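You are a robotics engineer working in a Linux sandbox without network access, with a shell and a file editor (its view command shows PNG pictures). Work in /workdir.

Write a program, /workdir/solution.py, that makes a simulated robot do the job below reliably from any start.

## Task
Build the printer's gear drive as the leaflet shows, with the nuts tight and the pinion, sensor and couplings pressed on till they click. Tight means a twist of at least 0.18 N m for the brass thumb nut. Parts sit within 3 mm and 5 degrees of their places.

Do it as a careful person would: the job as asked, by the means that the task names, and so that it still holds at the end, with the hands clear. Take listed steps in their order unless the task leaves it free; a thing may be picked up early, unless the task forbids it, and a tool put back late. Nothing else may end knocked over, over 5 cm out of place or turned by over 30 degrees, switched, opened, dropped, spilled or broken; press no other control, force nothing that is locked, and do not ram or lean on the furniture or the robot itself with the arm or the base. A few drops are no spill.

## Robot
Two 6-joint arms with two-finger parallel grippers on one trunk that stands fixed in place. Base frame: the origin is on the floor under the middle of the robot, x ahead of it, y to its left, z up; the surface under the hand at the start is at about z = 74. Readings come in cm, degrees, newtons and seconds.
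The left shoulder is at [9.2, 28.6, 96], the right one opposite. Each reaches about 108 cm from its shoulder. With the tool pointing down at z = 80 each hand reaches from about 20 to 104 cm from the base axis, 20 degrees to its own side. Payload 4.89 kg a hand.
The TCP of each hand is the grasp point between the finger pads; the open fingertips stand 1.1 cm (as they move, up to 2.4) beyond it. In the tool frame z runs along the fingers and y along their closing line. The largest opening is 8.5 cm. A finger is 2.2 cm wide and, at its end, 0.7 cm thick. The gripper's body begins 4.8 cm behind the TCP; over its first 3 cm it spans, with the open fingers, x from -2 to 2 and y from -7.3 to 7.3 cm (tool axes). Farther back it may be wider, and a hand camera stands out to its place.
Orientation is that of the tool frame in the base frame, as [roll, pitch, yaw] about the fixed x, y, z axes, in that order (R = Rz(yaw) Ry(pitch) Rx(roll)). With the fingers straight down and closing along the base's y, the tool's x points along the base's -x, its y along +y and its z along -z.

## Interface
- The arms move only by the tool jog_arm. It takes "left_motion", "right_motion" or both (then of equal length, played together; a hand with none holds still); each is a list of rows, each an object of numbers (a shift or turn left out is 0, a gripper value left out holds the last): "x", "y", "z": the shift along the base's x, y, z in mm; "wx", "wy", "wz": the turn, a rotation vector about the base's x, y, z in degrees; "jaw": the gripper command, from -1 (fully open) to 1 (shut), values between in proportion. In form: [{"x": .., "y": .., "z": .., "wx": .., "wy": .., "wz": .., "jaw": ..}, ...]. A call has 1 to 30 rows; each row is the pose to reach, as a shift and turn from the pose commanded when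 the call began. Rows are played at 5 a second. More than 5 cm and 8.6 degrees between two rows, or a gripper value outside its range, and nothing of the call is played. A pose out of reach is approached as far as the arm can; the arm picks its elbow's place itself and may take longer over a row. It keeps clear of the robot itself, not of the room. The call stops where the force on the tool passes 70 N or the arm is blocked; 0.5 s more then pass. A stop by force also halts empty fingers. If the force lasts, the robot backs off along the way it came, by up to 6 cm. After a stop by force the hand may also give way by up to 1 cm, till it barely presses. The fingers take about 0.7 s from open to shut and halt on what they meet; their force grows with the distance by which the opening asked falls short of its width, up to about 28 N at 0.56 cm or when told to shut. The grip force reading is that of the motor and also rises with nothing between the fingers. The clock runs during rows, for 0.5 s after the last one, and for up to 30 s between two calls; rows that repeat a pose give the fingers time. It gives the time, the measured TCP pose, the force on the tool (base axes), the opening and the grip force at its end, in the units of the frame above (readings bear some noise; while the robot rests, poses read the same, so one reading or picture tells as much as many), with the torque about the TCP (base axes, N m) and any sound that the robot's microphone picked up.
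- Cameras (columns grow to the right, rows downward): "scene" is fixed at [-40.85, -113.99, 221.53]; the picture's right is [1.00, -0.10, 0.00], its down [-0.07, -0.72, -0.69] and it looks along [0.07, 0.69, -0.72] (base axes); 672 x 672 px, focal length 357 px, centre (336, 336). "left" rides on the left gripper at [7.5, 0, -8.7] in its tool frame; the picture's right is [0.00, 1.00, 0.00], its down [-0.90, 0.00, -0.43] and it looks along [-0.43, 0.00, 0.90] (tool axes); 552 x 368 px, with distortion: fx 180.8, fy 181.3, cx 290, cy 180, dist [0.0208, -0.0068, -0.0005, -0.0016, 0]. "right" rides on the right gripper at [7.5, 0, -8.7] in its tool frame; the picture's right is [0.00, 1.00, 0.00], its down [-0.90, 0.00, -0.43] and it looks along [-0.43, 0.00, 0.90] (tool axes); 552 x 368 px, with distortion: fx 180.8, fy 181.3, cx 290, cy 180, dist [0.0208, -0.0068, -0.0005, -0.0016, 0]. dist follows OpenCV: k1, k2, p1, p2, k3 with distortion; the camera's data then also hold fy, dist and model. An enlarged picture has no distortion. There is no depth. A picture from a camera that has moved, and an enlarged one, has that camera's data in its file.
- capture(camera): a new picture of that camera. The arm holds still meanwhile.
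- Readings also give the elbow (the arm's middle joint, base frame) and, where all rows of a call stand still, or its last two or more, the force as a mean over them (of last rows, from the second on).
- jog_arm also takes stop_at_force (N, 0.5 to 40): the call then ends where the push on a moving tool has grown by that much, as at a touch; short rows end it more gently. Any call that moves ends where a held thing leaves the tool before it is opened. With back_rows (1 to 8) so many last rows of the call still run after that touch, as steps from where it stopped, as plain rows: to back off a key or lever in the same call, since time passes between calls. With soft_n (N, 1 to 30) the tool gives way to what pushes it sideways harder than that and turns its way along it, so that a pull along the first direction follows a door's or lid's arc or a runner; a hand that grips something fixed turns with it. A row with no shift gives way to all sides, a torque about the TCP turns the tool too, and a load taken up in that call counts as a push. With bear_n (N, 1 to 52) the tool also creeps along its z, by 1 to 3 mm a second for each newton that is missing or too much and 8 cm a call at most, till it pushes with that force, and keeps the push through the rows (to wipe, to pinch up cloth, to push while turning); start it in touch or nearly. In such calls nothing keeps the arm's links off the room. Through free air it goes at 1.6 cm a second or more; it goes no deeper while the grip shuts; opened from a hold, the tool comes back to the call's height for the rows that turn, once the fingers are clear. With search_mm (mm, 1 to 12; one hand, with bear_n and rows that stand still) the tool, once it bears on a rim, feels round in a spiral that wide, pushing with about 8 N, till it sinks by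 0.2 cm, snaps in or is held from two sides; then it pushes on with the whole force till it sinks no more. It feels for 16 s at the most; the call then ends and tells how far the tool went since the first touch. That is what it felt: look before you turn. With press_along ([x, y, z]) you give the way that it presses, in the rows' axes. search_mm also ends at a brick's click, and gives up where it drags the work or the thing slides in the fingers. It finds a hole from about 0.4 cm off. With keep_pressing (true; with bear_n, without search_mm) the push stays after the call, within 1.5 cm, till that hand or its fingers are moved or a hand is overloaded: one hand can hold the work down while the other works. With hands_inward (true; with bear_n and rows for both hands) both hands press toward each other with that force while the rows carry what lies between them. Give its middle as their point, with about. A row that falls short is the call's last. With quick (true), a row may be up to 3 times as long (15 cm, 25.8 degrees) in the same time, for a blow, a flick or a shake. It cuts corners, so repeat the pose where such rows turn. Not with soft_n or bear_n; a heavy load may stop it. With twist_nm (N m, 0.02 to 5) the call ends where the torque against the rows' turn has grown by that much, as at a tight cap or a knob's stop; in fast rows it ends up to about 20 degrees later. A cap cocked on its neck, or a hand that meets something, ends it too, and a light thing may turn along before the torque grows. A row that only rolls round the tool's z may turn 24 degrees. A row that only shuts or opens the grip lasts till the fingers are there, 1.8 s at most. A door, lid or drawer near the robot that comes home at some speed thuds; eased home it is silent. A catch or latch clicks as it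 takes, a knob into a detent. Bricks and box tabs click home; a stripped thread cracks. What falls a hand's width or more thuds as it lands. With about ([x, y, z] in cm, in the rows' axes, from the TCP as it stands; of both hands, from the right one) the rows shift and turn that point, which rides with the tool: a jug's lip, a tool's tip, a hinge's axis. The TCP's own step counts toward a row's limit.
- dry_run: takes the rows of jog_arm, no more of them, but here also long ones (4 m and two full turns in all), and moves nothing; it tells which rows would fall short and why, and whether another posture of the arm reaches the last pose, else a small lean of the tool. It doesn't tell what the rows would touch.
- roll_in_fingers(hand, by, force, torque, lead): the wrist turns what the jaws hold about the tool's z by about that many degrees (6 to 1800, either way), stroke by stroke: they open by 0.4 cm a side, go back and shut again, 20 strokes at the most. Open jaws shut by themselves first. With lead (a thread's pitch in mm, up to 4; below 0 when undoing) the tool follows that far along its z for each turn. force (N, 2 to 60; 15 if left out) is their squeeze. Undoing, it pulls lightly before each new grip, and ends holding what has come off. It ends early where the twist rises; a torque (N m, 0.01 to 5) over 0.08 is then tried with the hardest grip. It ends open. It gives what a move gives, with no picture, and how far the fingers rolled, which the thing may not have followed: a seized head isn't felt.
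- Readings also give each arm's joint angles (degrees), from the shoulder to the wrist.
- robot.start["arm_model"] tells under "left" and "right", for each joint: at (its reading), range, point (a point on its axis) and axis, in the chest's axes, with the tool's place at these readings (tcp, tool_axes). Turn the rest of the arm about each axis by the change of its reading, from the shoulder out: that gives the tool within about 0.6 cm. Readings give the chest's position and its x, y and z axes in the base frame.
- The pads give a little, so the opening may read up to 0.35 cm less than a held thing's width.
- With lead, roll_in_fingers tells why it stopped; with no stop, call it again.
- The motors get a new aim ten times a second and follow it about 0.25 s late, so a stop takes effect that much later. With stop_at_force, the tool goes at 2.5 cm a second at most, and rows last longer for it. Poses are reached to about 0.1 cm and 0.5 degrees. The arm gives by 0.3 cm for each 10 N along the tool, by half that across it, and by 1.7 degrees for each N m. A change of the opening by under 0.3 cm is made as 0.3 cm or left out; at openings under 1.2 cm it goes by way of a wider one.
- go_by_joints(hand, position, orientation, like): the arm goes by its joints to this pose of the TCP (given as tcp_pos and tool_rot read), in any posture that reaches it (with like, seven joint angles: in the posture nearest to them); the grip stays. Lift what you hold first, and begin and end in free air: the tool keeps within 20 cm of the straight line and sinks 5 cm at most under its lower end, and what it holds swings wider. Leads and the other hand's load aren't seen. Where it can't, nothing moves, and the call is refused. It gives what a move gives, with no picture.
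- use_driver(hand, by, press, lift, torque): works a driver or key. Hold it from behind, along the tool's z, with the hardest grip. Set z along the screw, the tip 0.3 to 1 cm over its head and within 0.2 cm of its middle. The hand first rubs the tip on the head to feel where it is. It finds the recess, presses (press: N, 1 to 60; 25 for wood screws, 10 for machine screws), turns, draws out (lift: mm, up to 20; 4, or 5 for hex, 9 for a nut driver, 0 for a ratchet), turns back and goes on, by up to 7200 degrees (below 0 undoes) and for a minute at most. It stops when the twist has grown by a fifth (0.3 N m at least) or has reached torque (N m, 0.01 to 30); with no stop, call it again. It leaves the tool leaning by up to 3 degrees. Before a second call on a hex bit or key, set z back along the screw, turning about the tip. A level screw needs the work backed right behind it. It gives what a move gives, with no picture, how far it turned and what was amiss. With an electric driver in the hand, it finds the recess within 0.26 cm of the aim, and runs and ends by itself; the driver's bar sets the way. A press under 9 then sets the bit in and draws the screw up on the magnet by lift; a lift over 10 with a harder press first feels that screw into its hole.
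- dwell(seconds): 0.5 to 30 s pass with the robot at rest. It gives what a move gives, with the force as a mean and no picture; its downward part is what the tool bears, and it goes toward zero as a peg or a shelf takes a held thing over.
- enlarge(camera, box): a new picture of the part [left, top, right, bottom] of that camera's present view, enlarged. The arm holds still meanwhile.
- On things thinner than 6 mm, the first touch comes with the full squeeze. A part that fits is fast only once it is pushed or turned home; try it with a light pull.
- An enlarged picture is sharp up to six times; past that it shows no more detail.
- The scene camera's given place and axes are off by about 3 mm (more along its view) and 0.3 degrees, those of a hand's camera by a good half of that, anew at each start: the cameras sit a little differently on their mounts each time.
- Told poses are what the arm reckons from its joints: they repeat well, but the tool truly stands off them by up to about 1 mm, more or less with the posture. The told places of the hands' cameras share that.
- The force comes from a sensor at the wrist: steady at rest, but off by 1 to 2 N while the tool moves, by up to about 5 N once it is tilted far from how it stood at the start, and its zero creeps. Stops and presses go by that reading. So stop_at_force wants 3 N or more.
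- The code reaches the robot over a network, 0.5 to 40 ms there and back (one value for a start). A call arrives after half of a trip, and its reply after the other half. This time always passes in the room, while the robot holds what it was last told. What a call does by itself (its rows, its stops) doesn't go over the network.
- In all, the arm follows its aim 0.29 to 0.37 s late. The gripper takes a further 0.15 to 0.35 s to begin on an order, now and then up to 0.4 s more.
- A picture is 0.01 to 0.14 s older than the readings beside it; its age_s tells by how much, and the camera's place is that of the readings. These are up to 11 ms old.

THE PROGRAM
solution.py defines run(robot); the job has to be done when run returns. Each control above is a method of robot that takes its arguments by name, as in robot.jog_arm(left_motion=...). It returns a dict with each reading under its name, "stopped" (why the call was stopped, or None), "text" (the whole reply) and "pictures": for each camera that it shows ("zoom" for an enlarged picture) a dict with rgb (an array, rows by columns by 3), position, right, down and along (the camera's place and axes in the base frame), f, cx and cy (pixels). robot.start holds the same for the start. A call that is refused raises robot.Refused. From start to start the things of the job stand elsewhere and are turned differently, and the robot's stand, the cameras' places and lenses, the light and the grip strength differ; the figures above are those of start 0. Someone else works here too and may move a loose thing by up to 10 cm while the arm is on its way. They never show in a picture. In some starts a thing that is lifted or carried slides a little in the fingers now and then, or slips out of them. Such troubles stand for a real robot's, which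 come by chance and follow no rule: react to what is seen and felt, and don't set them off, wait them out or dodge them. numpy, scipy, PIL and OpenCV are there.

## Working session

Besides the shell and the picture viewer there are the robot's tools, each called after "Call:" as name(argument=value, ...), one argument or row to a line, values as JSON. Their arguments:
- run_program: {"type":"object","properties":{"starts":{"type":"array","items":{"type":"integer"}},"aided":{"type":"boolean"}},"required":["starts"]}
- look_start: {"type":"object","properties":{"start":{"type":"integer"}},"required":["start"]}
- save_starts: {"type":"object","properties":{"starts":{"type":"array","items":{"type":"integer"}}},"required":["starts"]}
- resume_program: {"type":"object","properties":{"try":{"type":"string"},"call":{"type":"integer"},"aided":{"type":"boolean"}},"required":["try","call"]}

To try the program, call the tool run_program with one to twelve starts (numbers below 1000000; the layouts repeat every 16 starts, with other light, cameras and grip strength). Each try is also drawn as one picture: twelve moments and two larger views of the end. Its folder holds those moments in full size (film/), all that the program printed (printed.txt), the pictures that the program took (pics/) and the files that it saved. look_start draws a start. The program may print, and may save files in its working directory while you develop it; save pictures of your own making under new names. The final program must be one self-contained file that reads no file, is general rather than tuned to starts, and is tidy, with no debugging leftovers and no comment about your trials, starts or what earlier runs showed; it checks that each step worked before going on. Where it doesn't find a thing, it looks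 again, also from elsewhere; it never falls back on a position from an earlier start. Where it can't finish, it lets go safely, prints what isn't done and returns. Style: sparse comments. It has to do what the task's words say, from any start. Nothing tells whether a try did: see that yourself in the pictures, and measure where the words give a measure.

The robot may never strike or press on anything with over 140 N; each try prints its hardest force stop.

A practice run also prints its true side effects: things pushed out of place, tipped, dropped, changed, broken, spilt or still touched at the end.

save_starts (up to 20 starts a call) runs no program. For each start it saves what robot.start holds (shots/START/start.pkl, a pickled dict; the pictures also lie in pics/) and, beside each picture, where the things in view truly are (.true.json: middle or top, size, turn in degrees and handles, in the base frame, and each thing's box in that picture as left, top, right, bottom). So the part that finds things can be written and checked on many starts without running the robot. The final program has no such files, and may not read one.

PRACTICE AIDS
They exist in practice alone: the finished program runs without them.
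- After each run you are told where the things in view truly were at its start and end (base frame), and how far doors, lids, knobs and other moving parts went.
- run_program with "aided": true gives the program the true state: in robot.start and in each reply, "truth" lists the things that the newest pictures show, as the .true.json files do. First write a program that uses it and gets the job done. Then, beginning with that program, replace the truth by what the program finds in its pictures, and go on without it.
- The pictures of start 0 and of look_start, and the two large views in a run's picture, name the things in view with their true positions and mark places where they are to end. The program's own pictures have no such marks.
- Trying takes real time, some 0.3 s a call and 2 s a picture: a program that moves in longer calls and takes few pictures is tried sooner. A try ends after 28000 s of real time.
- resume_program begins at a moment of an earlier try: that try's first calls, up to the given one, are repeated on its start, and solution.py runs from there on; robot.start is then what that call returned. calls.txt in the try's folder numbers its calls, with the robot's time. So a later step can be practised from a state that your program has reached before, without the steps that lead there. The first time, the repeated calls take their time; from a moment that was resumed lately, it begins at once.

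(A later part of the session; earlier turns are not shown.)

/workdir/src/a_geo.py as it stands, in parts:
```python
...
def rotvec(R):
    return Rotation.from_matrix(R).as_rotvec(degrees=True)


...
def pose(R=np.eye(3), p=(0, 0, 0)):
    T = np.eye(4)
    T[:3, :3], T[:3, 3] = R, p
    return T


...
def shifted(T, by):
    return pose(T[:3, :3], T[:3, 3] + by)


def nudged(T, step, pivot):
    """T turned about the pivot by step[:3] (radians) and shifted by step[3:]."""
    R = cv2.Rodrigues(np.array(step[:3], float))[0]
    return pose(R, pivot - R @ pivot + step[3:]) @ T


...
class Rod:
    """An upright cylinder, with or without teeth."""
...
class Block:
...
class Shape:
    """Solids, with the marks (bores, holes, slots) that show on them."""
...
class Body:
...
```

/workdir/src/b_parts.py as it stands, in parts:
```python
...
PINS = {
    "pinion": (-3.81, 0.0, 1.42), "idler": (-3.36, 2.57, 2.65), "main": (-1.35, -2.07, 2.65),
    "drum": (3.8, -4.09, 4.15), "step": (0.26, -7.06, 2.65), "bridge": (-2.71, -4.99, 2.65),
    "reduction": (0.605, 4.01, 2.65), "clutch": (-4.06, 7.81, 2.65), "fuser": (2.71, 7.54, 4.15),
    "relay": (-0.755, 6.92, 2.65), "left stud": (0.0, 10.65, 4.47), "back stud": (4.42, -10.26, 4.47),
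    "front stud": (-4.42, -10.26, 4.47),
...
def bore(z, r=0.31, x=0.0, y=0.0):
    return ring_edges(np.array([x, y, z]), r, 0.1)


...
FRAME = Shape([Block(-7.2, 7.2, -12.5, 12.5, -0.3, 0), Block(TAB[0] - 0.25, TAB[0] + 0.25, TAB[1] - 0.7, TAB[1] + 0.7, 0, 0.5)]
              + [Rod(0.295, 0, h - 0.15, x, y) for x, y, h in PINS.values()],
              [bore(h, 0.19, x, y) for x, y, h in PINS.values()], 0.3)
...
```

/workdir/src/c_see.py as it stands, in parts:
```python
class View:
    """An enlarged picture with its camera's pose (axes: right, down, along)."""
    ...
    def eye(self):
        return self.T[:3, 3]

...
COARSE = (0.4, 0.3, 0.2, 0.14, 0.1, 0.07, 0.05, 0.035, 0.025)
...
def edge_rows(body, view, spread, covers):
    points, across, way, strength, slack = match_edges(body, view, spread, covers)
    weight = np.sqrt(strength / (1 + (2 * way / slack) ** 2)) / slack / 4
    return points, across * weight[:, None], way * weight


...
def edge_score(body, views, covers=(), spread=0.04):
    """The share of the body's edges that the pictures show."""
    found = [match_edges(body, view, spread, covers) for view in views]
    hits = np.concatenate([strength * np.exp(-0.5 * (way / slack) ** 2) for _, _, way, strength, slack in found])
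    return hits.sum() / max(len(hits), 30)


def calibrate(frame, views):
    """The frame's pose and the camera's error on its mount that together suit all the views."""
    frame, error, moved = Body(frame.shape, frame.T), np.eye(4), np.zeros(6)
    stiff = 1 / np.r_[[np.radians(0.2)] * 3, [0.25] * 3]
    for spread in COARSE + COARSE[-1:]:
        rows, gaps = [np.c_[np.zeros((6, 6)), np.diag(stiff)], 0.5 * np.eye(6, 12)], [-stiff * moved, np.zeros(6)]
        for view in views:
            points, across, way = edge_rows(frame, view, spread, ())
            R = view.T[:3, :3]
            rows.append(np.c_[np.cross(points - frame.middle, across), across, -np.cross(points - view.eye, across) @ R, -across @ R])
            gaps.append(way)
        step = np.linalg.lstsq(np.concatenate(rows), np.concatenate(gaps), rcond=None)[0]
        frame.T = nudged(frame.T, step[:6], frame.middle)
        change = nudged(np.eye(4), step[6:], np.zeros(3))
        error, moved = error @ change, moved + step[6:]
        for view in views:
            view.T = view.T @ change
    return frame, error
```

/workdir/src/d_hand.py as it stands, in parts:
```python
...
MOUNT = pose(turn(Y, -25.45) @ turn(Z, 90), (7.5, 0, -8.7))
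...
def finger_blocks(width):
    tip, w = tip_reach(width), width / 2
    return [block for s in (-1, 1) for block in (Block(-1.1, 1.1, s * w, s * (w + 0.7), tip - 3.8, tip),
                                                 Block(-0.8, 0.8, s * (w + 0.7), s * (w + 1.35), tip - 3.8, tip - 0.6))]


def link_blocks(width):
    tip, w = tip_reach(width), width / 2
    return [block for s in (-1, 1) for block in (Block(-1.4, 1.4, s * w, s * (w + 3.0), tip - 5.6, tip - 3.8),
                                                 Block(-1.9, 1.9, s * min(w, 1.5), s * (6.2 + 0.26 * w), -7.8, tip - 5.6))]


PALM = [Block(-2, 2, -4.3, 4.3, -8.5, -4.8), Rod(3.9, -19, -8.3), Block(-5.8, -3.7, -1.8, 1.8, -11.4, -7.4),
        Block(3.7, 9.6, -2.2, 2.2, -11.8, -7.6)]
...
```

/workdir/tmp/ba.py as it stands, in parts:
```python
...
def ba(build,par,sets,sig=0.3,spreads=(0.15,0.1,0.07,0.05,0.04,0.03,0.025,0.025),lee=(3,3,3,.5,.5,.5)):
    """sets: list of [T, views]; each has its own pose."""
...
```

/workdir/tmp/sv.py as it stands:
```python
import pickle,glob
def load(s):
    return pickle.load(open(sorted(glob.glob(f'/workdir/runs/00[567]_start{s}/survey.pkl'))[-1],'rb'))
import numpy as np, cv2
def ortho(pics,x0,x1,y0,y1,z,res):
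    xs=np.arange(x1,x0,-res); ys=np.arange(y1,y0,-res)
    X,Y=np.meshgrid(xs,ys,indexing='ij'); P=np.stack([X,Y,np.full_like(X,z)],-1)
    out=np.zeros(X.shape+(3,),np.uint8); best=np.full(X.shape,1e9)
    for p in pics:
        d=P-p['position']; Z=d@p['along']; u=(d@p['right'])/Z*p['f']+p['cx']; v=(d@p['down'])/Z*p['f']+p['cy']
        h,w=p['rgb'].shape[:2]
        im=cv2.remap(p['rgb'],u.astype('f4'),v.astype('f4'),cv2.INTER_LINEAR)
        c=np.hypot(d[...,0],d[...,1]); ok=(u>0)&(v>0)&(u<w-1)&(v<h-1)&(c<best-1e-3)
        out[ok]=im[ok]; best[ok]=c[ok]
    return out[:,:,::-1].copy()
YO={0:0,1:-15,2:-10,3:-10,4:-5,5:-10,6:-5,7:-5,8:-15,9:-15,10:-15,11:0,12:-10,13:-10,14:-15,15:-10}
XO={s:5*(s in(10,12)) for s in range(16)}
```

```bash
cd /workdir && python3 - <<'EOF'
s=open('src/c_see.py').read()
old=s[s.index('def calibrate('):]
new='''def calibrate(frame, views):
    """The frame's place at its known height and the camera's error on its mount that together suit all the views."""
    frame, error, moved = Body(frame.shape, frame.T), np.eye(4), np.zeros(12)
    stiff = 1 / np.r_[np.radians([0.05, 0.05, 10]), 2, 2, 0.005, np.radians([0.15] * 3), [0.25] * 3]
    for spread in COARSE + COARSE[-1:]:
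        rows, gaps = [np.diag(stiff)], [-stiff * moved]
        for view in views:
            points, across, way = edge_rows(frame, view, spread, ())
            R = view.T[:3, :3]
            rows.append(np.c_[np.cross(points - frame.middle, across), across, -np.cross(points - view.eye, across) @ R, -across @ R])
            gaps.append(way)
        step = np.linalg.lstsq(np.concatenate(rows), np.concatenate(gaps), rcond=None)[0]
        frame.T = nudged(frame.T, step[:6], frame.T[:3, 3])
        change = nudged(np.eye(4), step[6:], np.zeros(3))
        error, moved = error @ change, moved + step
        for view in views:
            view.T = view.T @ change
    return frame, error
'''
open('src/c_see.py','w').write(s.replace(old,new))
EOF
cd tmp; cat > sv2.py <<'EOF'
from dev import *
import sv
from sv import YO,XO
STARTS=[0,1,2,3,4,5,6,7,8,9,10,12]
def mkview(o,mount,offset):
    T=shifted(o[3],offset); w=o[4]
    v=View(o[5],T@mount,[Body(Shape(finger_blocks(w)+link_blocks(w)+PALM[:1]),T)]); v.side,v.tag,v.point=o[0],o[1],np.array(o[2],float); return v
def load2(s,verbose=False):
    out=pickle.load(open(glob.glob(f'/workdir/runs/012_start{s}/survey2.pkl')[0],'rb'))
    F=np.array([81.9+XO[s%16],8.7+YO[s%16],77.]); views=[]; frame=None
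    for side in('left','right'):
        mine=[o for o in out if o[0]==side and o[1]!='dry']
        off=Z*(77-[o for o in mine if o[1]=='touch'][0][2])
        cal=[mkview(o,MOUNT,off) for o in mine if o[1]=='cal']
        b,e=calibrate(Body(FRAME,pose(p=F)),cal)
        if verbose: print(s,side,off[2].round(2),b.T[:3,3]-F,rotvec(b.T[:3,:3]),rotvec(e[:3,:3]),e[:3,3],[edge_score(b,[v]).round(2).item() for v in cal])
        if frame is None: frame=b
        else: off=off+frame.T[:3,3]-b.T[:3,3]
        views+=[mkview(o,MOUNT@e,off) for o in mine if o[1]!='touch']
    return frame,views
EOF
cat > c2.py <<'EOF'
from sv2 import *
from ba import ba
sets=[]
for s in STARTS:
    f,vs=load2(s,True)
    for side in('left','right'): sets.append([f.T.copy(),[v for v in vs if v.tag=='cal' and v.side==side]])
par={}
for i,(n,p) in enumerate(PINS.items()):
    par.update({f'x{i}':p[0],f'y{i}':p[1]})
par.update(h0=1.42,h1=2.65,h2=4.15,h3=4.47,tx=5.08,ty=1.4,th=.5,tw=.25,tl=.7,a=7.2,b=12.5,r=.295,rt=.19,ch=.15,t=.3)
def build(p):
    H={1.42:p['h0'],2.65:p['h1'],4.15:p['h2'],4.47:p['h3']}
    P=[(p[f'x{i}'],p[f'y{i}'],H[q[2]]) for i,q in enumerate(PINS.values())]
    return Shape([Block(-p['a'],p['a'],-p['b'],p['b'],-p['t'],0),Block(p['tx']-p['tw'],p['tx']+p['tw'],p['ty']-p['tl'],p['ty']+p['tl'],0,p['th'])]+[Rod(p['r'],0,h-p['ch'],x,y) for x,y,h in P],[bore(h,p['rt'],x,y) for x,y,h in P],.3)
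res,sh=ba(build,par,sets[::3],spreads=(.07,.05,.035,.025),lee=(.05,.05,1,.3,.3,.005))
print({k:(par[k],res[k]) for k in par})
EOF
time python3 c2.py
```

```text
0 left -0.01 [ 0.01 -0.02 -0.  ] [-0.001 -0.001 -0.036] [-0.024  0.008  0.004] [ 0.032  0.108 -0.006] [0.94, 0.93, 0.93]
0 right 0.01 [-0.008 -0.045  0.   ] [-0.001  0.    -0.074] [0.002 0.018 0.011] [-0.044 -0.094  0.183] [0.89, 0.87, 0.89]
1 left 0.05 [-0.005  0.089 -0.   ] [-0.003  0.004  0.029] [-0.004  0.014  0.013] [-0.148  0.059 -0.373] [0.91, 0.9, 0.93]
1 right 0.02 [ 0.022  0.052 -0.   ] [ 0.002  0.    -0.07 ] [-0.02  -0.04  -0.024] [-0.123  0.074 -0.089] [0.9, 0.89, 0.89]
2 left -0.02 [ 0.057  0.    -0.   ] [-0.002 -0.     0.029] [0.013 0.017 0.012] [-0.031  0.016 -0.318] [0.89, 0.89, 0.9]
2 right -0.07 [0.035 0.026 0.   ] [ 0.003 -0.001 -0.231] [ 0.028 -0.02  -0.014] [-0.108 -0.155  0.15 ] [0.89, 0.88, 0.89]
3 left 0.04 [-0.002  0.044 -0.   ] [-0.001  0.001  0.171] [-0.052  0.016  0.01 ] [0.049 0.134 0.033] [0.92, 0.91, 0.93]
3 right -0.02 [-0.097 -0.013  0.   ] [-0.002 -0.002  0.019] [-0.047  0.056  0.03 ] [0.196 0.183 0.13 ] [0.86, 0.83, 0.6]
4 left 0.0 [-0.014  0.008 -0.   ] [-0.001  0.001 -0.069] [0.026 0.01  0.008] [ 0.008  0.027 -0.51 ] [0.89, 0.9, 0.9]
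4 right -0.01 [-0.027 -0.    -0.   ] [-0.     0.002 -0.   ] [-0.028  0.014 -0.024] [ 0.039  0.087 -0.209] [0.87, 0.85, 0.85]
5 left -0.02 [-0.041  0.01  -0.   ] [0.001 0.001 0.107] [-0.01  -0.039 -0.019] [-0.236  0.056 -0.205] [0.87, 0.88, 0.89]
5 right 0.1 [-0.018 -0.115 -0.   ] [ 0.001  0.003 -0.158] [-0.009 -0.01  -0.01 ] [ 0.056  0.001 -0.273] [0.93, 0.92, 0.92]
6 left 0.03 [-0.033  0.067  0.   ] [ 0.002  0.002 -0.003] [-0.042 -0.003 -0.004] [ 0.068 -0.002  0.093] [0.88, 0.89, 0.91]
6 right 0.04 [-0.047  0.032  0.   ] [0.003 0.005 0.001] [-0.034 -0.052 -0.016] [-0.047 -0.068  0.007] [0.93, 0.89, 0.92]
7 left -0.02 [ 0.016 -0.005  0.   ] [-0.003  0.001 -0.211] [-0.021  0.06   0.035] [0.248 0.019 0.051] [0.88, 0.89, 0.9]
7 right 0.13 [-0.01  -0.062  0.   ] [ 0.001  0.002 -0.155] [-0.034 -0.004 -0.019] [0.021 0.105 0.062] [0.89, 0.88, 0.87]
8 left 0.11 [-0.033  0.013 -0.   ] [-0.005  0.004  0.09 ] [-0.026  0.028  0.039] [-0.006  0.082 -0.408] [0.91, 0.9, 0.91]
8 right -0.05 [ 0.009 -0.058 -0.   ] [-0.     0.    -0.205] [-0.016 -0.039 -0.018] [-0.359  0.141 -0.38 ] [0.92, 0.9, 0.9]
9 left 0.05 [-0.024 -0.027 -0.   ] [-0.005  0.003 -0.014] [-0.005  0.02   0.017] [-0.107  0.066 -0.131] [0.87, 0.86, 0.89]
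9 right 0.02 [-0.069 -0.069 -0.   ] [-0.002  0.003 -0.09 ] [-0.059 -0.029 -0.013] [-0.129  0.276 -0.046] [0.92, 0.92, 0.91]
10 left 0.02 [ 0.04   0.016 -0.   ] [-0.01  -0.001  0.061] [0.035 0.068 0.066] [ 0.172  0.087 -0.317] [0.88, 0.88, 0.88]
10 right 0.03 [ 0.027  0.016 -0.   ] [-0.001  0.001 -0.051] [-0.027 -0.003  0.031] [-0.058  0.163 -0.113] [0.87, 0.87, 0.88]
12 left -0.08 [ 0.055 -0.035 -0.   ] [-0.006 -0.001  0.113] [0.026 0.036 0.03 ] [ 0.071  0.058 -0.389] [0.88, 0.86, 0.9]
12 right -0.05 [-0.008 -0.009 -0.   ] [ 0.004  0.001 -0.051] [ 0.016 -0.067 -0.033] [-0.255  0.195 -0.314] [0.91, 0.9, 0.91]
{'x0': (-3.81, -3.809), 'y0': (0.0, -0.005), 'x1': (-3.36, -3.356), 'y1': (2.57, 2.576), 'x2': (-1.35, -1.339), 'y2': (-2.07, -2.079), 'x3': (3.8, 3.825), 'y3': (-4.09, -4.104), 'x4': (0.26, 0.27), 'y4': (-7.06, -7.078), 'x5': (-2.71, -2.7), 'y5': (-4.99, -5.004), 'x6': (0.605, 0.622), 'y6': (4.01, 4.024), 'x7': (-4.06, -4.05), 'y7': (7.81, 7.841), 'x8': (2.71, 2.736), 'y8': (7.54, 7.561), 'x9': (-0.755, -0.741), 'y9': (6.92, 6.949), 'x10': (0.0, 0.009), 'y10': (10.65, 10.664), 'x11': (4.42, 4.451), 'y11': (-10.26, -10.278), 'x12': (-4.42, -4.413), 'y12': (-10.26, -10.277), 'h0': (1.42, 1.386), 'h1': (2.65, 2.571), 'h2': (4.15, 4.072), 'h3': (4.47, 4.465), 'tx': (5.08, 5.077), 'ty': (1.4, 1.405), 'th': (0.5, 0.43), 'tw': (0.25, 0.219), 'tl': (0.7, 0.695), 'a': (7.2, 7.2), 'b': (12.5, 12.504), 'r': (0.295, 0.297), 'rt': (0.19, 0.176), 'ch': (0.15, 0.176), 't': (0.3, 0.3)}
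real	0m20.069s
user	0m26.935s
sys	0m0.335s
```

```bash
cd /workdir; ls; ls src tmp runs; cat build.sh; wc -l src/*
```

```text
__pycache__
build.sh
pics
runs
shots
solution.py
src
start0
tmp
runs:
002_start1
003_start0
004_start0
005_start0
006_start1
006_start2
006_start3
006_start4
007_start10
007_start11
007_start12
007_start13
007_start14
007_start15
007_start5
007_start6
007_start7
007_start8
007_start9
008_start0
009_start29
009_start5
010_start0
011_start0
011_start16
011_start32
012_start0
012_start1
012_start10
012_start12
012_start2
012_start3
012_start4
012_start5
012_start6
012_start7
012_start8
012_start9

src:
a_geo.py
b_parts.py
c_see.py
d_hand.py

tmp:
a.png
b.png
ba.py
base.py
c.png
c1.py
c2.py
col.pkl
col.py
dev.py
e1.py
e2.py
e2b.py
e3.py
e3b.py
e4.py
ecommon.py
gears.png
l.png
leaf.png
m0.png
m1.png
m2.png
mont.py
old_hand.py
plate.png
r0.png
r1.png
small.png
sv.py
sv2.py
t1.py
t2.py
t3.py
t4.py
#!/bin/bash
cd /workdir; cat src/[a-y]_*.py ${1:-src/z_run.py} > solution.py; python3 -m py_compile solution.py && wc -l solution.py
  199 src/a_geo.py
   51 src/b_parts.py
  125 src/c_see.py
  116 src/d_hand.py
  491 total
```

```bash
cd /workdir; cat src/a_geo.py src/b_parts.py
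```

```text
"""Builds the printer's gear drive. Lengths are in cm, poses are 4x4 matrices in the base frame."""
import itertools

import cv2
import numpy as np
from scipy.spatial.transform import Rotation

X, Y, Z = np.eye(3)


def unit(v):
    return v / (np.linalg.norm(v, axis=-1, keepdims=True) + 1e-12)


def dot(a, b):
    return (a * b).sum(-1)


def turn(axis, degrees):
    return cv2.Rodrigues(np.radians(degrees) * np.asarray(axis, float))[0]


def rotvec(R):
    return Rotation.from_matrix(R).as_rotvec(degrees=True)


def angle(a, b):
    return np.degrees(np.arccos(np.clip(dot(unit(a), unit(b)), -1, 1)))


def swing(a, b):
    """The least turn that takes direction a to direction b."""
    axis = np.cross(a, b)
    if np.linalg.norm(axis) < 1e-6:
        axis = np.cross(a, X if abs(a[0]) < 0.9 else Y)
    return turn(unit(axis), angle(a, b))


def pose(R=np.eye(3), p=(0, 0, 0)):
    T = np.eye(4)
    T[:3, :3], T[:3, 3] = R, p
    return T


def inv(T):
    return pose(T[:3, :3].T, -T[:3, :3].T @ T[:3, 3])


def apply(T, points):
    return np.asarray(points, float) @ T[:3, :3].T + T[:3, 3]


def shifted(T, by):
    return pose(T[:3, :3], T[:3, 3] + by)


def nudged(T, step, pivot):
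    """T turned about the pivot by step[:3] (radians) and shifted by step[3:]."""
    R = cv2.Rodrigues(np.array(step[:3], float))[0]
    return pose(R, pivot - R @ pivot + step[3:]) @ T


def spaced(a, b, gap):
    n = max(1, int(np.ceil(abs(b - a) / gap)))
    return a + (b - a) * (np.arange(n) + 0.5) / n


def circle(n):
    a = (np.arange(n) + 0.5) * 2 * np.pi / n
    return np.c_[np.cos(a), np.sin(a), np.zeros(n)]


class Rod:
    """An upright cylinder, with or without teeth."""

    def __init__(self, r, z0, z1, x=0.0, y=0.0, teeth=False, rims=(True, True)):
        self.r, self.z0, self.z1, self.teeth, self.rims = r, z0, z1, teeth, rims
        self.middle = np.array([x, y, (z0 + z1) / 2])
        self.half = np.array([r, r, (z1 - z0) / 2])

    def distance(self, points):
        d = points - self.middle
        a, b = np.hypot(d[:, 0], d[:, 1]) - self.r, np.abs(d[:, 2]) - self.half[2]
        return np.hypot(np.maximum(a, 0), np.maximum(b, 0)) + np.minimum(np.maximum(a, b), 0)

    def hides(self, points, eye, grow):
        p, d = points - self.middle, eye - points + 1e-9
        r, h = self.r + grow - 0.1 * self.teeth, self.half[2] + grow
        a, b = (d[:, :2] ** 2).sum(1), (p[:, :2] * d[:, :2]).sum(1)
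        disc = b * b - a * ((p[:, :2] ** 2).sum(1) - r * r)
        root = np.sqrt(np.maximum(disc, 0))
        t0, t1 = (-h - p[:, 2]) / d[:, 2], (h - p[:, 2]) / d[:, 2]
        near = np.maximum(np.maximum((-b - root) / a, np.minimum(t0, t1)), 0)
        return (disc > 0) & (near < np.minimum(np.minimum((root - b) / a, np.maximum(t0, t1)), 1))

    def corners(self, gap=0.3):
        rim = circle(max(12, int(6.3 * self.r / gap))) * self.r + self.middle
        return np.r_[rim - Z * self.half[2], rim + Z * self.half[2]]

    def surface(self, gap):
        rings = [(self.r, z) for z in np.linspace(-1, 1, int(2 * self.half[2] / gap) + 2)]
        rings += [(r, z) for r in np.arange(self.r - gap, 0, -gap) for z in (-1, 1)]
        return np.concatenate([circle(int(6.3 * r / gap) + 3) * r + self.middle + Z * z * self.half[2] for r, z in rings])

    def edges(self, eye, gap):
        out = [ring_edges(self.middle + Z * self.half[2] * side, self.r - 0.09 * self.teeth, gap, self.teeth)
               for side, shown in zip((-1, 1), self.rims) if shown]
        away = (eye - self.middle) * [1, 1, 0]
        reach = np.linalg.norm(away)
        if reach > 1.5 * self.r:
            for side in (-1, 1):
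                p = self.middle + turn(Z, side * np.degrees(np.arccos(self.r / reach))) @ away * self.r / reach
                steep = reach / np.linalg.norm(eye - self.middle)
                out.append(line_edges(p - Z * self.half[2], p + Z * self.half[2], gap / steep, self.teeth))
        return np.concatenate(out) if out else np.zeros((0, 7))


class Block:
    def __init__(self, x0, x1, y0, y1, z0, z1):
        self.middle = np.array([x0 + x1, y0 + y1, z0 + z1]) / 2
        self.half = np.abs([x1 - x0, y1 - y0, z1 - z0]) / 2

    def distance(self, points):
        d = np.abs(points - self.middle) - self.half
        return np.sqrt((np.maximum(d, 0) ** 2).sum(1)) + np.minimum(d.max(1), 0)

    def hides(self, points, eye, grow):
        p, d = points - self.middle, eye - points + 1e-9
        t0, t1 = (-self.half - grow - p) / d, (self.half + grow - p) / d
        return np.maximum(np.minimum(t0, t1).max(1), 0) < np.minimum(np.maximum(t0, t1).min(1), 1)

    def corners(self):
        return np.array(list(itertools.product((-1, 1), repeat=3))) * self.half + self.middle

    def surface(self, gap):
        axes = [np.linspace(-1, 1, int(2 * h / gap) + 2) for h in self.half]
        grid = np.stack(np.meshgrid(*axes), -1).reshape(-1, 3)
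        return grid[np.abs(grid).max(1) == 1] * self.half + self.middle

    def edges(self, eye, gap):
        c = self.corners()
        return np.concatenate([line_edges(c[i], c[i | bit], gap) for i in range(8) for bit in (1, 2, 4) if not i & bit])


def ring_edges(middle, r, gap, toothed=False):
    """Edge samples are rows of point, direction and whether the edge is toothed."""
    c = circle(max(12, int(6.3 * r / gap)))
    return np.c_[c * r + middle, -c[:, 1], c[:, 0], c[:, 2], np.full(len(c), float(toothed))]


def line_edges(a, b, gap, toothed=False):
    a, b = np.array(a, float), np.array(b, float)
    t = spaced(0, 1, gap / np.linalg.norm(b - a))[:, None]
    return np.c_[a + t * (b - a), np.tile(unit(b - a), (len(t), 1)), np.full(len(t), float(toothed))]


class Shape:
    """Solids, with the marks (bores, holes, slots) that show on them."""

    def __init__(self, solids, marks=(), gap=0.15):
        self.solids, self.marks, self.gap = solids, list(marks), gap
        self.corners = np.concatenate([s.corners() for s in solids])
        self.middle = (self.corners.min(0) + self.corners.max(0)) / 2
        self.radius = np.linalg.norm(self.corners - self.middle, axis=1).max()
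        self.height = self.corners[:, 2].max()


class Body:
    def __init__(self, shape, T):
        self.shape, self.T = shape, T

    @property
    def middle(self):
        return apply(self.T, self.shape.middle)

    @property
    def axis(self):
        return self.T[:3, 2]

    def corners(self):
        return apply(self.T, self.shape.corners)

    def distance(self, points):
        local = apply(inv(self.T), points)
        return np.min([s.distance(local) for s in self.shape.solids], axis=0)

    def hides(self, points, eye, grow):
        back = inv(self.T)
        local, eye = apply(back, points), apply(back, eye)
        return np.any([s.hides(local, eye, grow) for s in self.shape.solids], axis=0)

    def edges(self, eye, covers=()):
        local_eye = apply(inv(self.T), eye)
        e = np.concatenate([s.edges(local_eye, self.shape.gap) for s in self.shape.solids] + self.shape.marks)
        points = apply(self.T, e[:, :3])
        seen = ~self.hides(points, eye, -0.012)
        for other in covers:
            seen &= ~other.hides(points, eye, 0.06)
        return points[seen], e[seen, 3:6] @ self.T[:3, :3].T, e[seen, 6] > 0


# The frame: x to its back, y to its left, z up from the plate. Pins are (x, y, height).
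TABLE = 74.0
PLATE = TABLE + 3.0
PINS = {
    "pinion": (-3.81, 0.0, 1.42), "idler": (-3.36, 2.57, 2.65), "main": (-1.35, -2.07, 2.65),
    "drum": (3.8, -4.09, 4.15), "step": (0.26, -7.06, 2.65), "bridge": (-2.71, -4.99, 2.65),
    "reduction": (0.605, 4.01, 2.65), "clutch": (-4.06, 7.81, 2.65), "fuser": (2.71, 7.54, 4.15),
    "relay": (-0.755, 6.92, 2.65), "left stud": (0.0, 10.65, 4.47), "back stud": (4.42, -10.26, 4.47),
    "front stud": (-4.42, -10.26, 4.47),
}
STUDS = ("left stud", "back stud", "front stud")
SHAFTS = ("fuser", "drum")
TAB = (5.08, 1.4)
LOWER, UPPER, GEAR_TOP = (0.0, 0.85), (0.95, 1.75), 2.7
SLEEVE_TOP, COVER_TOP = 2.8, 3.1


def bore(z, r=0.31, x=0.0, y=0.0):
    return ring_edges(np.array([x, y, z]), r, 0.1)


def outline(half_x, half_y, z):
    c = [(-half_x, -half_y, z), (half_x, -half_y, z), (half_x, half_y, z), (-half_x, half_y, z)]
    return [line_edges(c[i - 1], c[i], 0.12) for i in range(4)]


def gear(lower=None, upper=None, foot=0.6):
    solids = [Rod(lower, *LOWER, teeth=True) if lower else Rod(foot, 0, UPPER[0])]
    if upper:
        solids.append(Rod(upper, *UPPER, teeth=True))
    solids.append(Rod(0.6, UPPER[1] if upper else LOWER[1], GEAR_TOP))
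    return Shape(solids, [bore(0), bore(GEAR_TOP)])


FRAME = Shape([Block(-7.2, 7.2, -12.5, 12.5, -0.3, 0), Block(TAB[0] - 0.25, TAB[0] + 0.25, TAB[1] - 0.7, TAB[1] + 0.7, 0, 0.5)]
              + [Rod(0.295, 0, h - 0.15, x, y) for x, y, h in PINS.values()],
              [bore(h, 0.19, x, y) for x, y, h in PINS.values()], 0.3)
SHAPES = {
    "main": gear(2.5, 1.09), "step": gear(2.11, 1.42), "reduction": gear(2.5, 1.27), "drum": gear(2.7), "idler": gear(1.91),
    "bridge": gear(None, 2.32), "relay": gear(None, 2.08), "fuser": gear(None, 1.6), "clutch": gear(None, 1.52, 1.1),
    "pinion": Shape([Rod(0.89, 0, 0.82, teeth=True), Rod(0.6, 0.82, 2.2)], [bore(0), bore(2.2)], 0.12),
    "sensor": Shape([Block(-0.6, 0.6, -1.3, 1.3, 0, 1.42), Block(-0.6, 0.6, -1.3, -0.41, 1.42, 2.2),
                     Block(-0.6, 0.6, 0.41, 1.3, 1.42, 2.2)], outline(0.25, 0.7, 0)),
    "sleeve": Shape([Rod(0.705, 0, SLEEVE_TOP)], [bore(0, 0.325), bore(SLEEVE_TOP, 0.325)], 0.12),
    "nut": Shape([Rod(0.7, 0, 0.48), Rod(1.32, 0.48, 1.5)], [bore(0, 0.33), bore(1.5, 0.33)], 0.12),
    "coupling": Shape([Rod(0.9, 0, 1.4)], [bore(0)], 0.12),
    "cover": Shape([Block(-6, 6, -11.8, 11.8, 0, 0.3), Block(-1.39, -0.83, -2.6, 2.6, 0.3, 2.3)],
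                   [bore(0.3, 0.36, *PINS[name][:2]) for name in STUDS + SHAFTS], 0.3),
}
```

```bash
cd /workdir; cat src/c_see.py src/d_hand.py
```

```text
class View:
    """An enlarged picture with its camera's pose (axes: right, down, along)."""

    def __init__(self, picture, T, covers=()):
        self.rgb, self.T, self.covers = picture["rgb"], T, list(covers)
        self.f, self.centre = picture["f"], np.array([picture["cx"], picture["cy"]]) - 0.5
        self.size = np.array(self.rgb.shape[1::-1])
        self.blurs = {}

    @property
    def eye(self):
        return self.T[:3, 3]

    def project(self, points):
        d = (points - self.eye) @ self.T[:3, :3]
        return d[..., :2] / np.maximum(d[..., 2:], 0.1) * self.f + self.centre

    def scale(self, point):
        return self.f / max((point - self.eye) @ self.T[:3, 2], 1.0)

    def inside(self, pixels, border=2):
        return ((pixels > border) & (pixels < self.size - 1 - border)).all(-1)

    def ground(self, pixels, z):
        d = (np.asarray(pixels, float) - self.centre) / self.f
        rays = np.concatenate([d, np.ones_like(d[..., :1])], -1) @ self.T[:3, :3].T
        return self.eye + rays * (z - self.eye[2]) / np.minimum(rays[..., 2:], -0.02)

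    def blurred(self, blur):
        level = max(0, int(round(2 * np.log2(max(blur, 0.1) / 0.8))))
        if level not in self.blurs:
            self.blurs[level] = cv2.GaussianBlur(self.rgb.astype(np.float32), (0, 0), 0.8 * 2 ** (level / 2))
        return self.blurs[level]

    def sample(self, pixels, blur):
        return cv2.remap(self.blurred(blur), pixels.astype(np.float32), None, cv2.INTER_LINEAR, borderMode=cv2.BORDER_REPLICATE)


def match_edges(body, view, spread, covers=()):
    """Each shown edge point's place, the direction across it, the way to the picture's edge, its strength and weight."""
    points, along, toothed = body.edges(view.eye, list(covers) + view.covers)
    pixels = view.project(points)
    keep = view.inside(pixels, 4)
    points, along, toothed, pixels = points[keep], along[keep], toothed[keep], pixels[keep]
    across = unit(np.cross(along, points - view.eye))
    per_cm = (view.project(points + 0.01 * across) - pixels) * 100
    tangent = unit(view.project(points + 0.01 * along) - pixels)
    per_cm -= tangent * (per_cm * tangent).sum(1, keepdims=True)
    way, strength = np.zeros(len(points)), np.zeros(len(points))
    scale = view.scale(body.middle)
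    for group, least in ((~toothed, 0.8 / scale), (toothed, max(0.8 / scale, 0.07))):
        if not group.any():
            continue
        blur = max(spread / 3, least)
        wide = max(spread, 1.5 * blur)
        steps = np.arange(-12, 13) * wide / 5
        line = pixels[group, None] + steps[:, None] * per_cm[group, None]
        colours = view.sample(line, blur * scale)
        slope = np.linalg.norm(colours[:, 2:] - colours[:, :-2], axis=2) / (0.4 * wide) * max(blur, 1.3 / scale)
        steps = steps[1:-1]
        contrast = slope / (colours[:, 1:-1].mean(2) + 15)
        worth = contrast / (contrast + 0.1) * np.exp(-0.5 * (steps / wide) ** 2)
        worth[:, 1:-1] *= (slope[:, 1:-1] >= slope[:, 2:]) & (slope[:, 1:-1] >= slope[:, :-2])
        best = worth[:, 1:-1].argmax(1) + 1
        rows = np.arange(len(best))
        a, b, c = slope[rows, best - 1], slope[rows, best], slope[rows, best + 1]
        way[group] = steps[best] + np.clip(0.5 * (a - c) / np.minimum(a - 2 * b + c, -1e-6), -0.5, 0.5) * wide / 5
        strength[group] = (worth[rows, best] > 0) / (1 + (0.04 / (contrast[rows, best] + 1e-6)) ** 2)
    slack = np.where(toothed, max(spread, 0.1), max(spread, 1.2 / scale))
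    return points, across, way, strength, slack


COARSE = (0.4, 0.3, 0.2, 0.14, 0.1, 0.07, 0.05, 0.035, 0.025)
FINE = COARSE[3:]


def edge_rows(body, view, spread, covers):
    points, across, way, strength, slack = match_edges(body, view, spread, covers)
    weight = np.sqrt(strength / (1 + (2 * way / slack) ** 2)) / slack / 4
    return points, across * weight[:, None], way * weight


def fit(body, views, leeway, spreads=COARSE, covers=(), axes=np.eye(3)):
    """The body moved onto the pictures' edges. Leeway: expected error about (degrees) and along (cm) the axes."""
    stiff = np.kron(np.eye(2), axes.T) / np.r_[np.radians(leeway[:3]), leeway[3:]][:, None]
    body, moved = Body(body.shape, body.T), np.zeros(6)
    for spread in spreads:
        rows, gaps = [stiff], [-stiff @ moved]
        for view in views:
            points, across, way = edge_rows(body, view, spread, covers)
            rows.append(np.c_[np.cross(points - body.middle, across), across])
            gaps.append(way)
        step = np.linalg.lstsq(np.concatenate(rows), np.concatenate(gaps), rcond=None)[0]
        body.T = nudged(body.T, step, body.middle)
        moved += step
    return body


def edge_score(body, views, covers=(), spread=0.04):
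    """The share of the body's edges that the pictures show."""
    found = [match_edges(body, view, spread, covers) for view in views]
    hits = np.concatenate([strength * np.exp(-0.5 * (way / slack) ** 2) for _, _, way, strength, slack in found])
    return hits.sum() / max(len(hits), 30)


def calibrate(frame, views):
    """The frame's place at its known height and the camera's error on its mount that together suit all the views."""
    frame, error, moved = Body(frame.shape, frame.T), np.eye(4), np.zeros(12)
    stiff = 1 / np.r_[np.radians([0.05, 0.05, 10]), 2, 2, 0.005, np.radians([0.15] * 3), [0.25] * 3]
    for spread in COARSE + COARSE[-1:]:
        rows, gaps = [np.diag(stiff)], [-stiff * moved]
        for view in views:
            points, across, way = edge_rows(frame, view, spread, ())
            R = view.T[:3, :3]
            rows.append(np.c_[np.cross(points - frame.middle, across), across, -np.cross(points - view.eye, across) @ R, -across @ R])
            gaps.append(way)
        step = np.linalg.lstsq(np.concatenate(rows), np.concatenate(gaps), rcond=None)[0]
        frame.T = nudged(frame.T, step[:6], frame.T[:3, 3])
        change = nudged(np.eye(4), step[6:], np.zeros(3))
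        error, moved = error @ change, moved + step
        for view in views:
            view.T = view.T @ change
    return frame, error


DOWN = np.diag([-1.0, 1.0, -1.0])
MOUNT = pose(turn(Y, -25.45) @ turn(Z, 90), (7.5, 0, -8.7))


def tip_reach(width):
    """How far the fingertips stand beyond the TCP: they swing out on their links as they shut."""
    return 1.1 + 0.935 * (np.sqrt(5.715 ** 2 - (width / 2 - 0.49) ** 2) - 4.3)


def finger_blocks(width):
    tip, w = tip_reach(width), width / 2
    return [block for s in (-1, 1) for block in (Block(-1.1, 1.1, s * w, s * (w + 0.7), tip - 3.8, tip),
                                                 Block(-0.8, 0.8, s * (w + 0.7), s * (w + 1.35), tip - 3.8, tip - 0.6))]


def link_blocks(width):
    tip, w = tip_reach(width), width / 2
    return [block for s in (-1, 1) for block in (Block(-1.4, 1.4, s * w, s * (w + 3.0), tip - 5.6, tip - 3.8),
                                                 Block(-1.9, 1.9, s * min(w, 1.5), s * (6.2 + 0.26 * w), -7.8, tip - 5.6))]


PALM = [Block(-2, 2, -4.3, 4.3, -8.5, -4.8), Rod(3.9, -19, -8.3), Block(-5.8, -3.7, -1.8, 1.8, -11.4, -7.4),
        Block(3.7, 9.6, -2.2, 2.2, -11.8, -7.6)]


class Hand:
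    def __init__(self, robot, side):
        self.robot, self.side = robot, side
        self.sign = 1 if side == "left" else -1
        model = robot.start["arm_model"][side]
        used = [i for i, axis in enumerate(model["axis"]) if any(axis)]
        points, axes = np.array(model["point"])[used], unit(np.array(model["axis"])[used])
        self.shoulder = points[0] + robot.start["chest position"]
        self.upper, self.fore = (np.linalg.norm(np.cross(points[i + 1] - points[i], axes[1])) for i in (1, 2))
        self.aside = (points[4] - points[0]) @ axes[1]
        self.neck = abs((points[5] - points[4]) @ axes[4])
        self.length = abs((model["tcp"] - points[4]) @ axes[5])
        self.mount, self.offset = MOUNT, np.zeros(3)
        self.note(robot.start)

    def note(self, reply):
        def get(name):
            return np.array(reply[f"{self.side}_{name}"])

        self.T = pose(Rotation.from_euler("xyz", get("tool_rot"), degrees=True).as_matrix(), get("tcp_pos") + self.offset)
        self.width, self.force = float(get("width")), get("force")
        self.reply = reply
        return reply

    def posture(self, T):
        """For tool poses: the elbow's bend, the wrist's side lean and roll, and the middles of the wrist's housings."""
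        x, z = T[..., :3, 0], T[..., :3, 2]
        wrist = T[..., :3, 3] - self.length * z - self.shoulder
        heading = np.arctan2(wrist[..., 1], wrist[..., 0]) - np.arcsin(self.aside / np.hypot(wrist[..., 0], wrist[..., 1]))
        across = np.stack([-np.sin(heading), np.cos(heading), 0 * heading], -1)
        neck = unit(np.cross(z, across))
        knuckle = wrist - self.neck * neck
        span = dot(knuckle, knuckle) - self.aside ** 2
        bend = np.arccos(np.clip((span - self.upper ** 2 - self.fore ** 2) / (2 * self.upper * self.fore), -1, 1))
        roll = np.arctan2(-dot(x, np.cross(z, neck)), -dot(x, neck))
        housings = np.stack([wrist, knuckle, knuckle - self.aside * across], -2) + self.shoulder
        return np.degrees(bend), 90 - angle(z, across), np.degrees(roll), housings

    def strain(self, T):
        """0 for an easy pose, more toward the arm's limits, infinite past them."""
        bend, lean, roll, _ = self.posture(T)
        fine = (bend > 22) & (bend < 140) & (abs(lean) < 58) & (abs(roll) < 165) & (self.sign * T[..., 1, 3] > -26)
        return np.where(fine, np.maximum(0, 40 - bend) / 18 + (roll / 180) ** 2, np.inf)

    def between(self, start, end, step):
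        """Poses along the straight way, with the wrist rolling within its range."""
        way, sweep = end[:3, 3] - start[:3, 3], rotvec(swing(start[:3, 2], end[:3, 2]))
        first, last = self.posture(np.array([start, end]))[2]

        def at(share):
            T = pose(turn(sweep, share) @ start[:3, :3], start[:3, 3] + share * way)
            return T @ pose(turn(Z, first + share * (last - first) - self.posture(T)[2]))

        n = max(1, int(np.ceil(np.linalg.norm(way) / step)))
        while True:
            poses = [at(share) for share in np.linspace(0, 1, n + 1)]
            most = max(np.linalg.norm(rotvec(a[:3, :3] @ b[:3, :3].T)) for a, b in zip(poses, poses[1:]))
            if most < 8:
                return poses[1:]
            n = int(np.ceil(n * most / 7.8))

    def jog(self, poses, width=None, **options):
        jaw = {} if width is None else {"jaw": float(np.clip(1 - width / 4.27, -1, 1))}
        rows = []
        for T in poses:
            change = np.r_[10 * (T[:3, 3] - self.T[:3, 3]), rotvec(T[:3, :3] @ self.T[:3, :3].T)]
            rows.append(dict(zip(("x", "y", "z", "wx", "wy", "wz"), change.round(3).tolist()), **jaw))
        return self.note(self.robot.jog_arm(**{self.side + "_motion": rows}, **options))

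    def move(self, *stops, width=None, step=4.0, **options):
        """Goes straight from pose to pose; false if something stopped it."""
        poses = [T for start, end in zip((self.T,) + stops, stops) for T in self.between(start, end, step)] + [stops[-1]]
        return not any(self.jog(poses[i:i + 30], width, **options)["stopped"] for i in range(0, len(poses), 30))

    def grip(self, width):
        return self.jog([self.T] * 3, width)

    def look(self, point, span):
        """An enlarged picture that shows about span cm round the point."""
        d = apply(inv(self.T @ self.mount), point)
        lens = self.robot.start["pictures"][self.side]
        size = np.array(lens["rgb"].shape[1::-1])
        depth = max(d[2], 1.0)
        half = np.clip(lens["f"] * span / depth * np.linalg.norm(d) / depth / size[1], 1 / 6, 1) * size / 2
        middle = np.clip(d[:2] / depth * lens["f"] + [lens["cx"], lens["cy"]], half, size - half)
        box = np.r_[middle - half, middle + half].round().astype(int).tolist()
        picture = self.robot.enlarge(camera=self.side, box=box)["pictures"]["zoom"]
        gripper = Body(Shape(finger_blocks(self.width) + link_blocks(self.width) + PALM[:1]), self.T)
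        return View(picture, self.T @ self.mount, [gripper])
```

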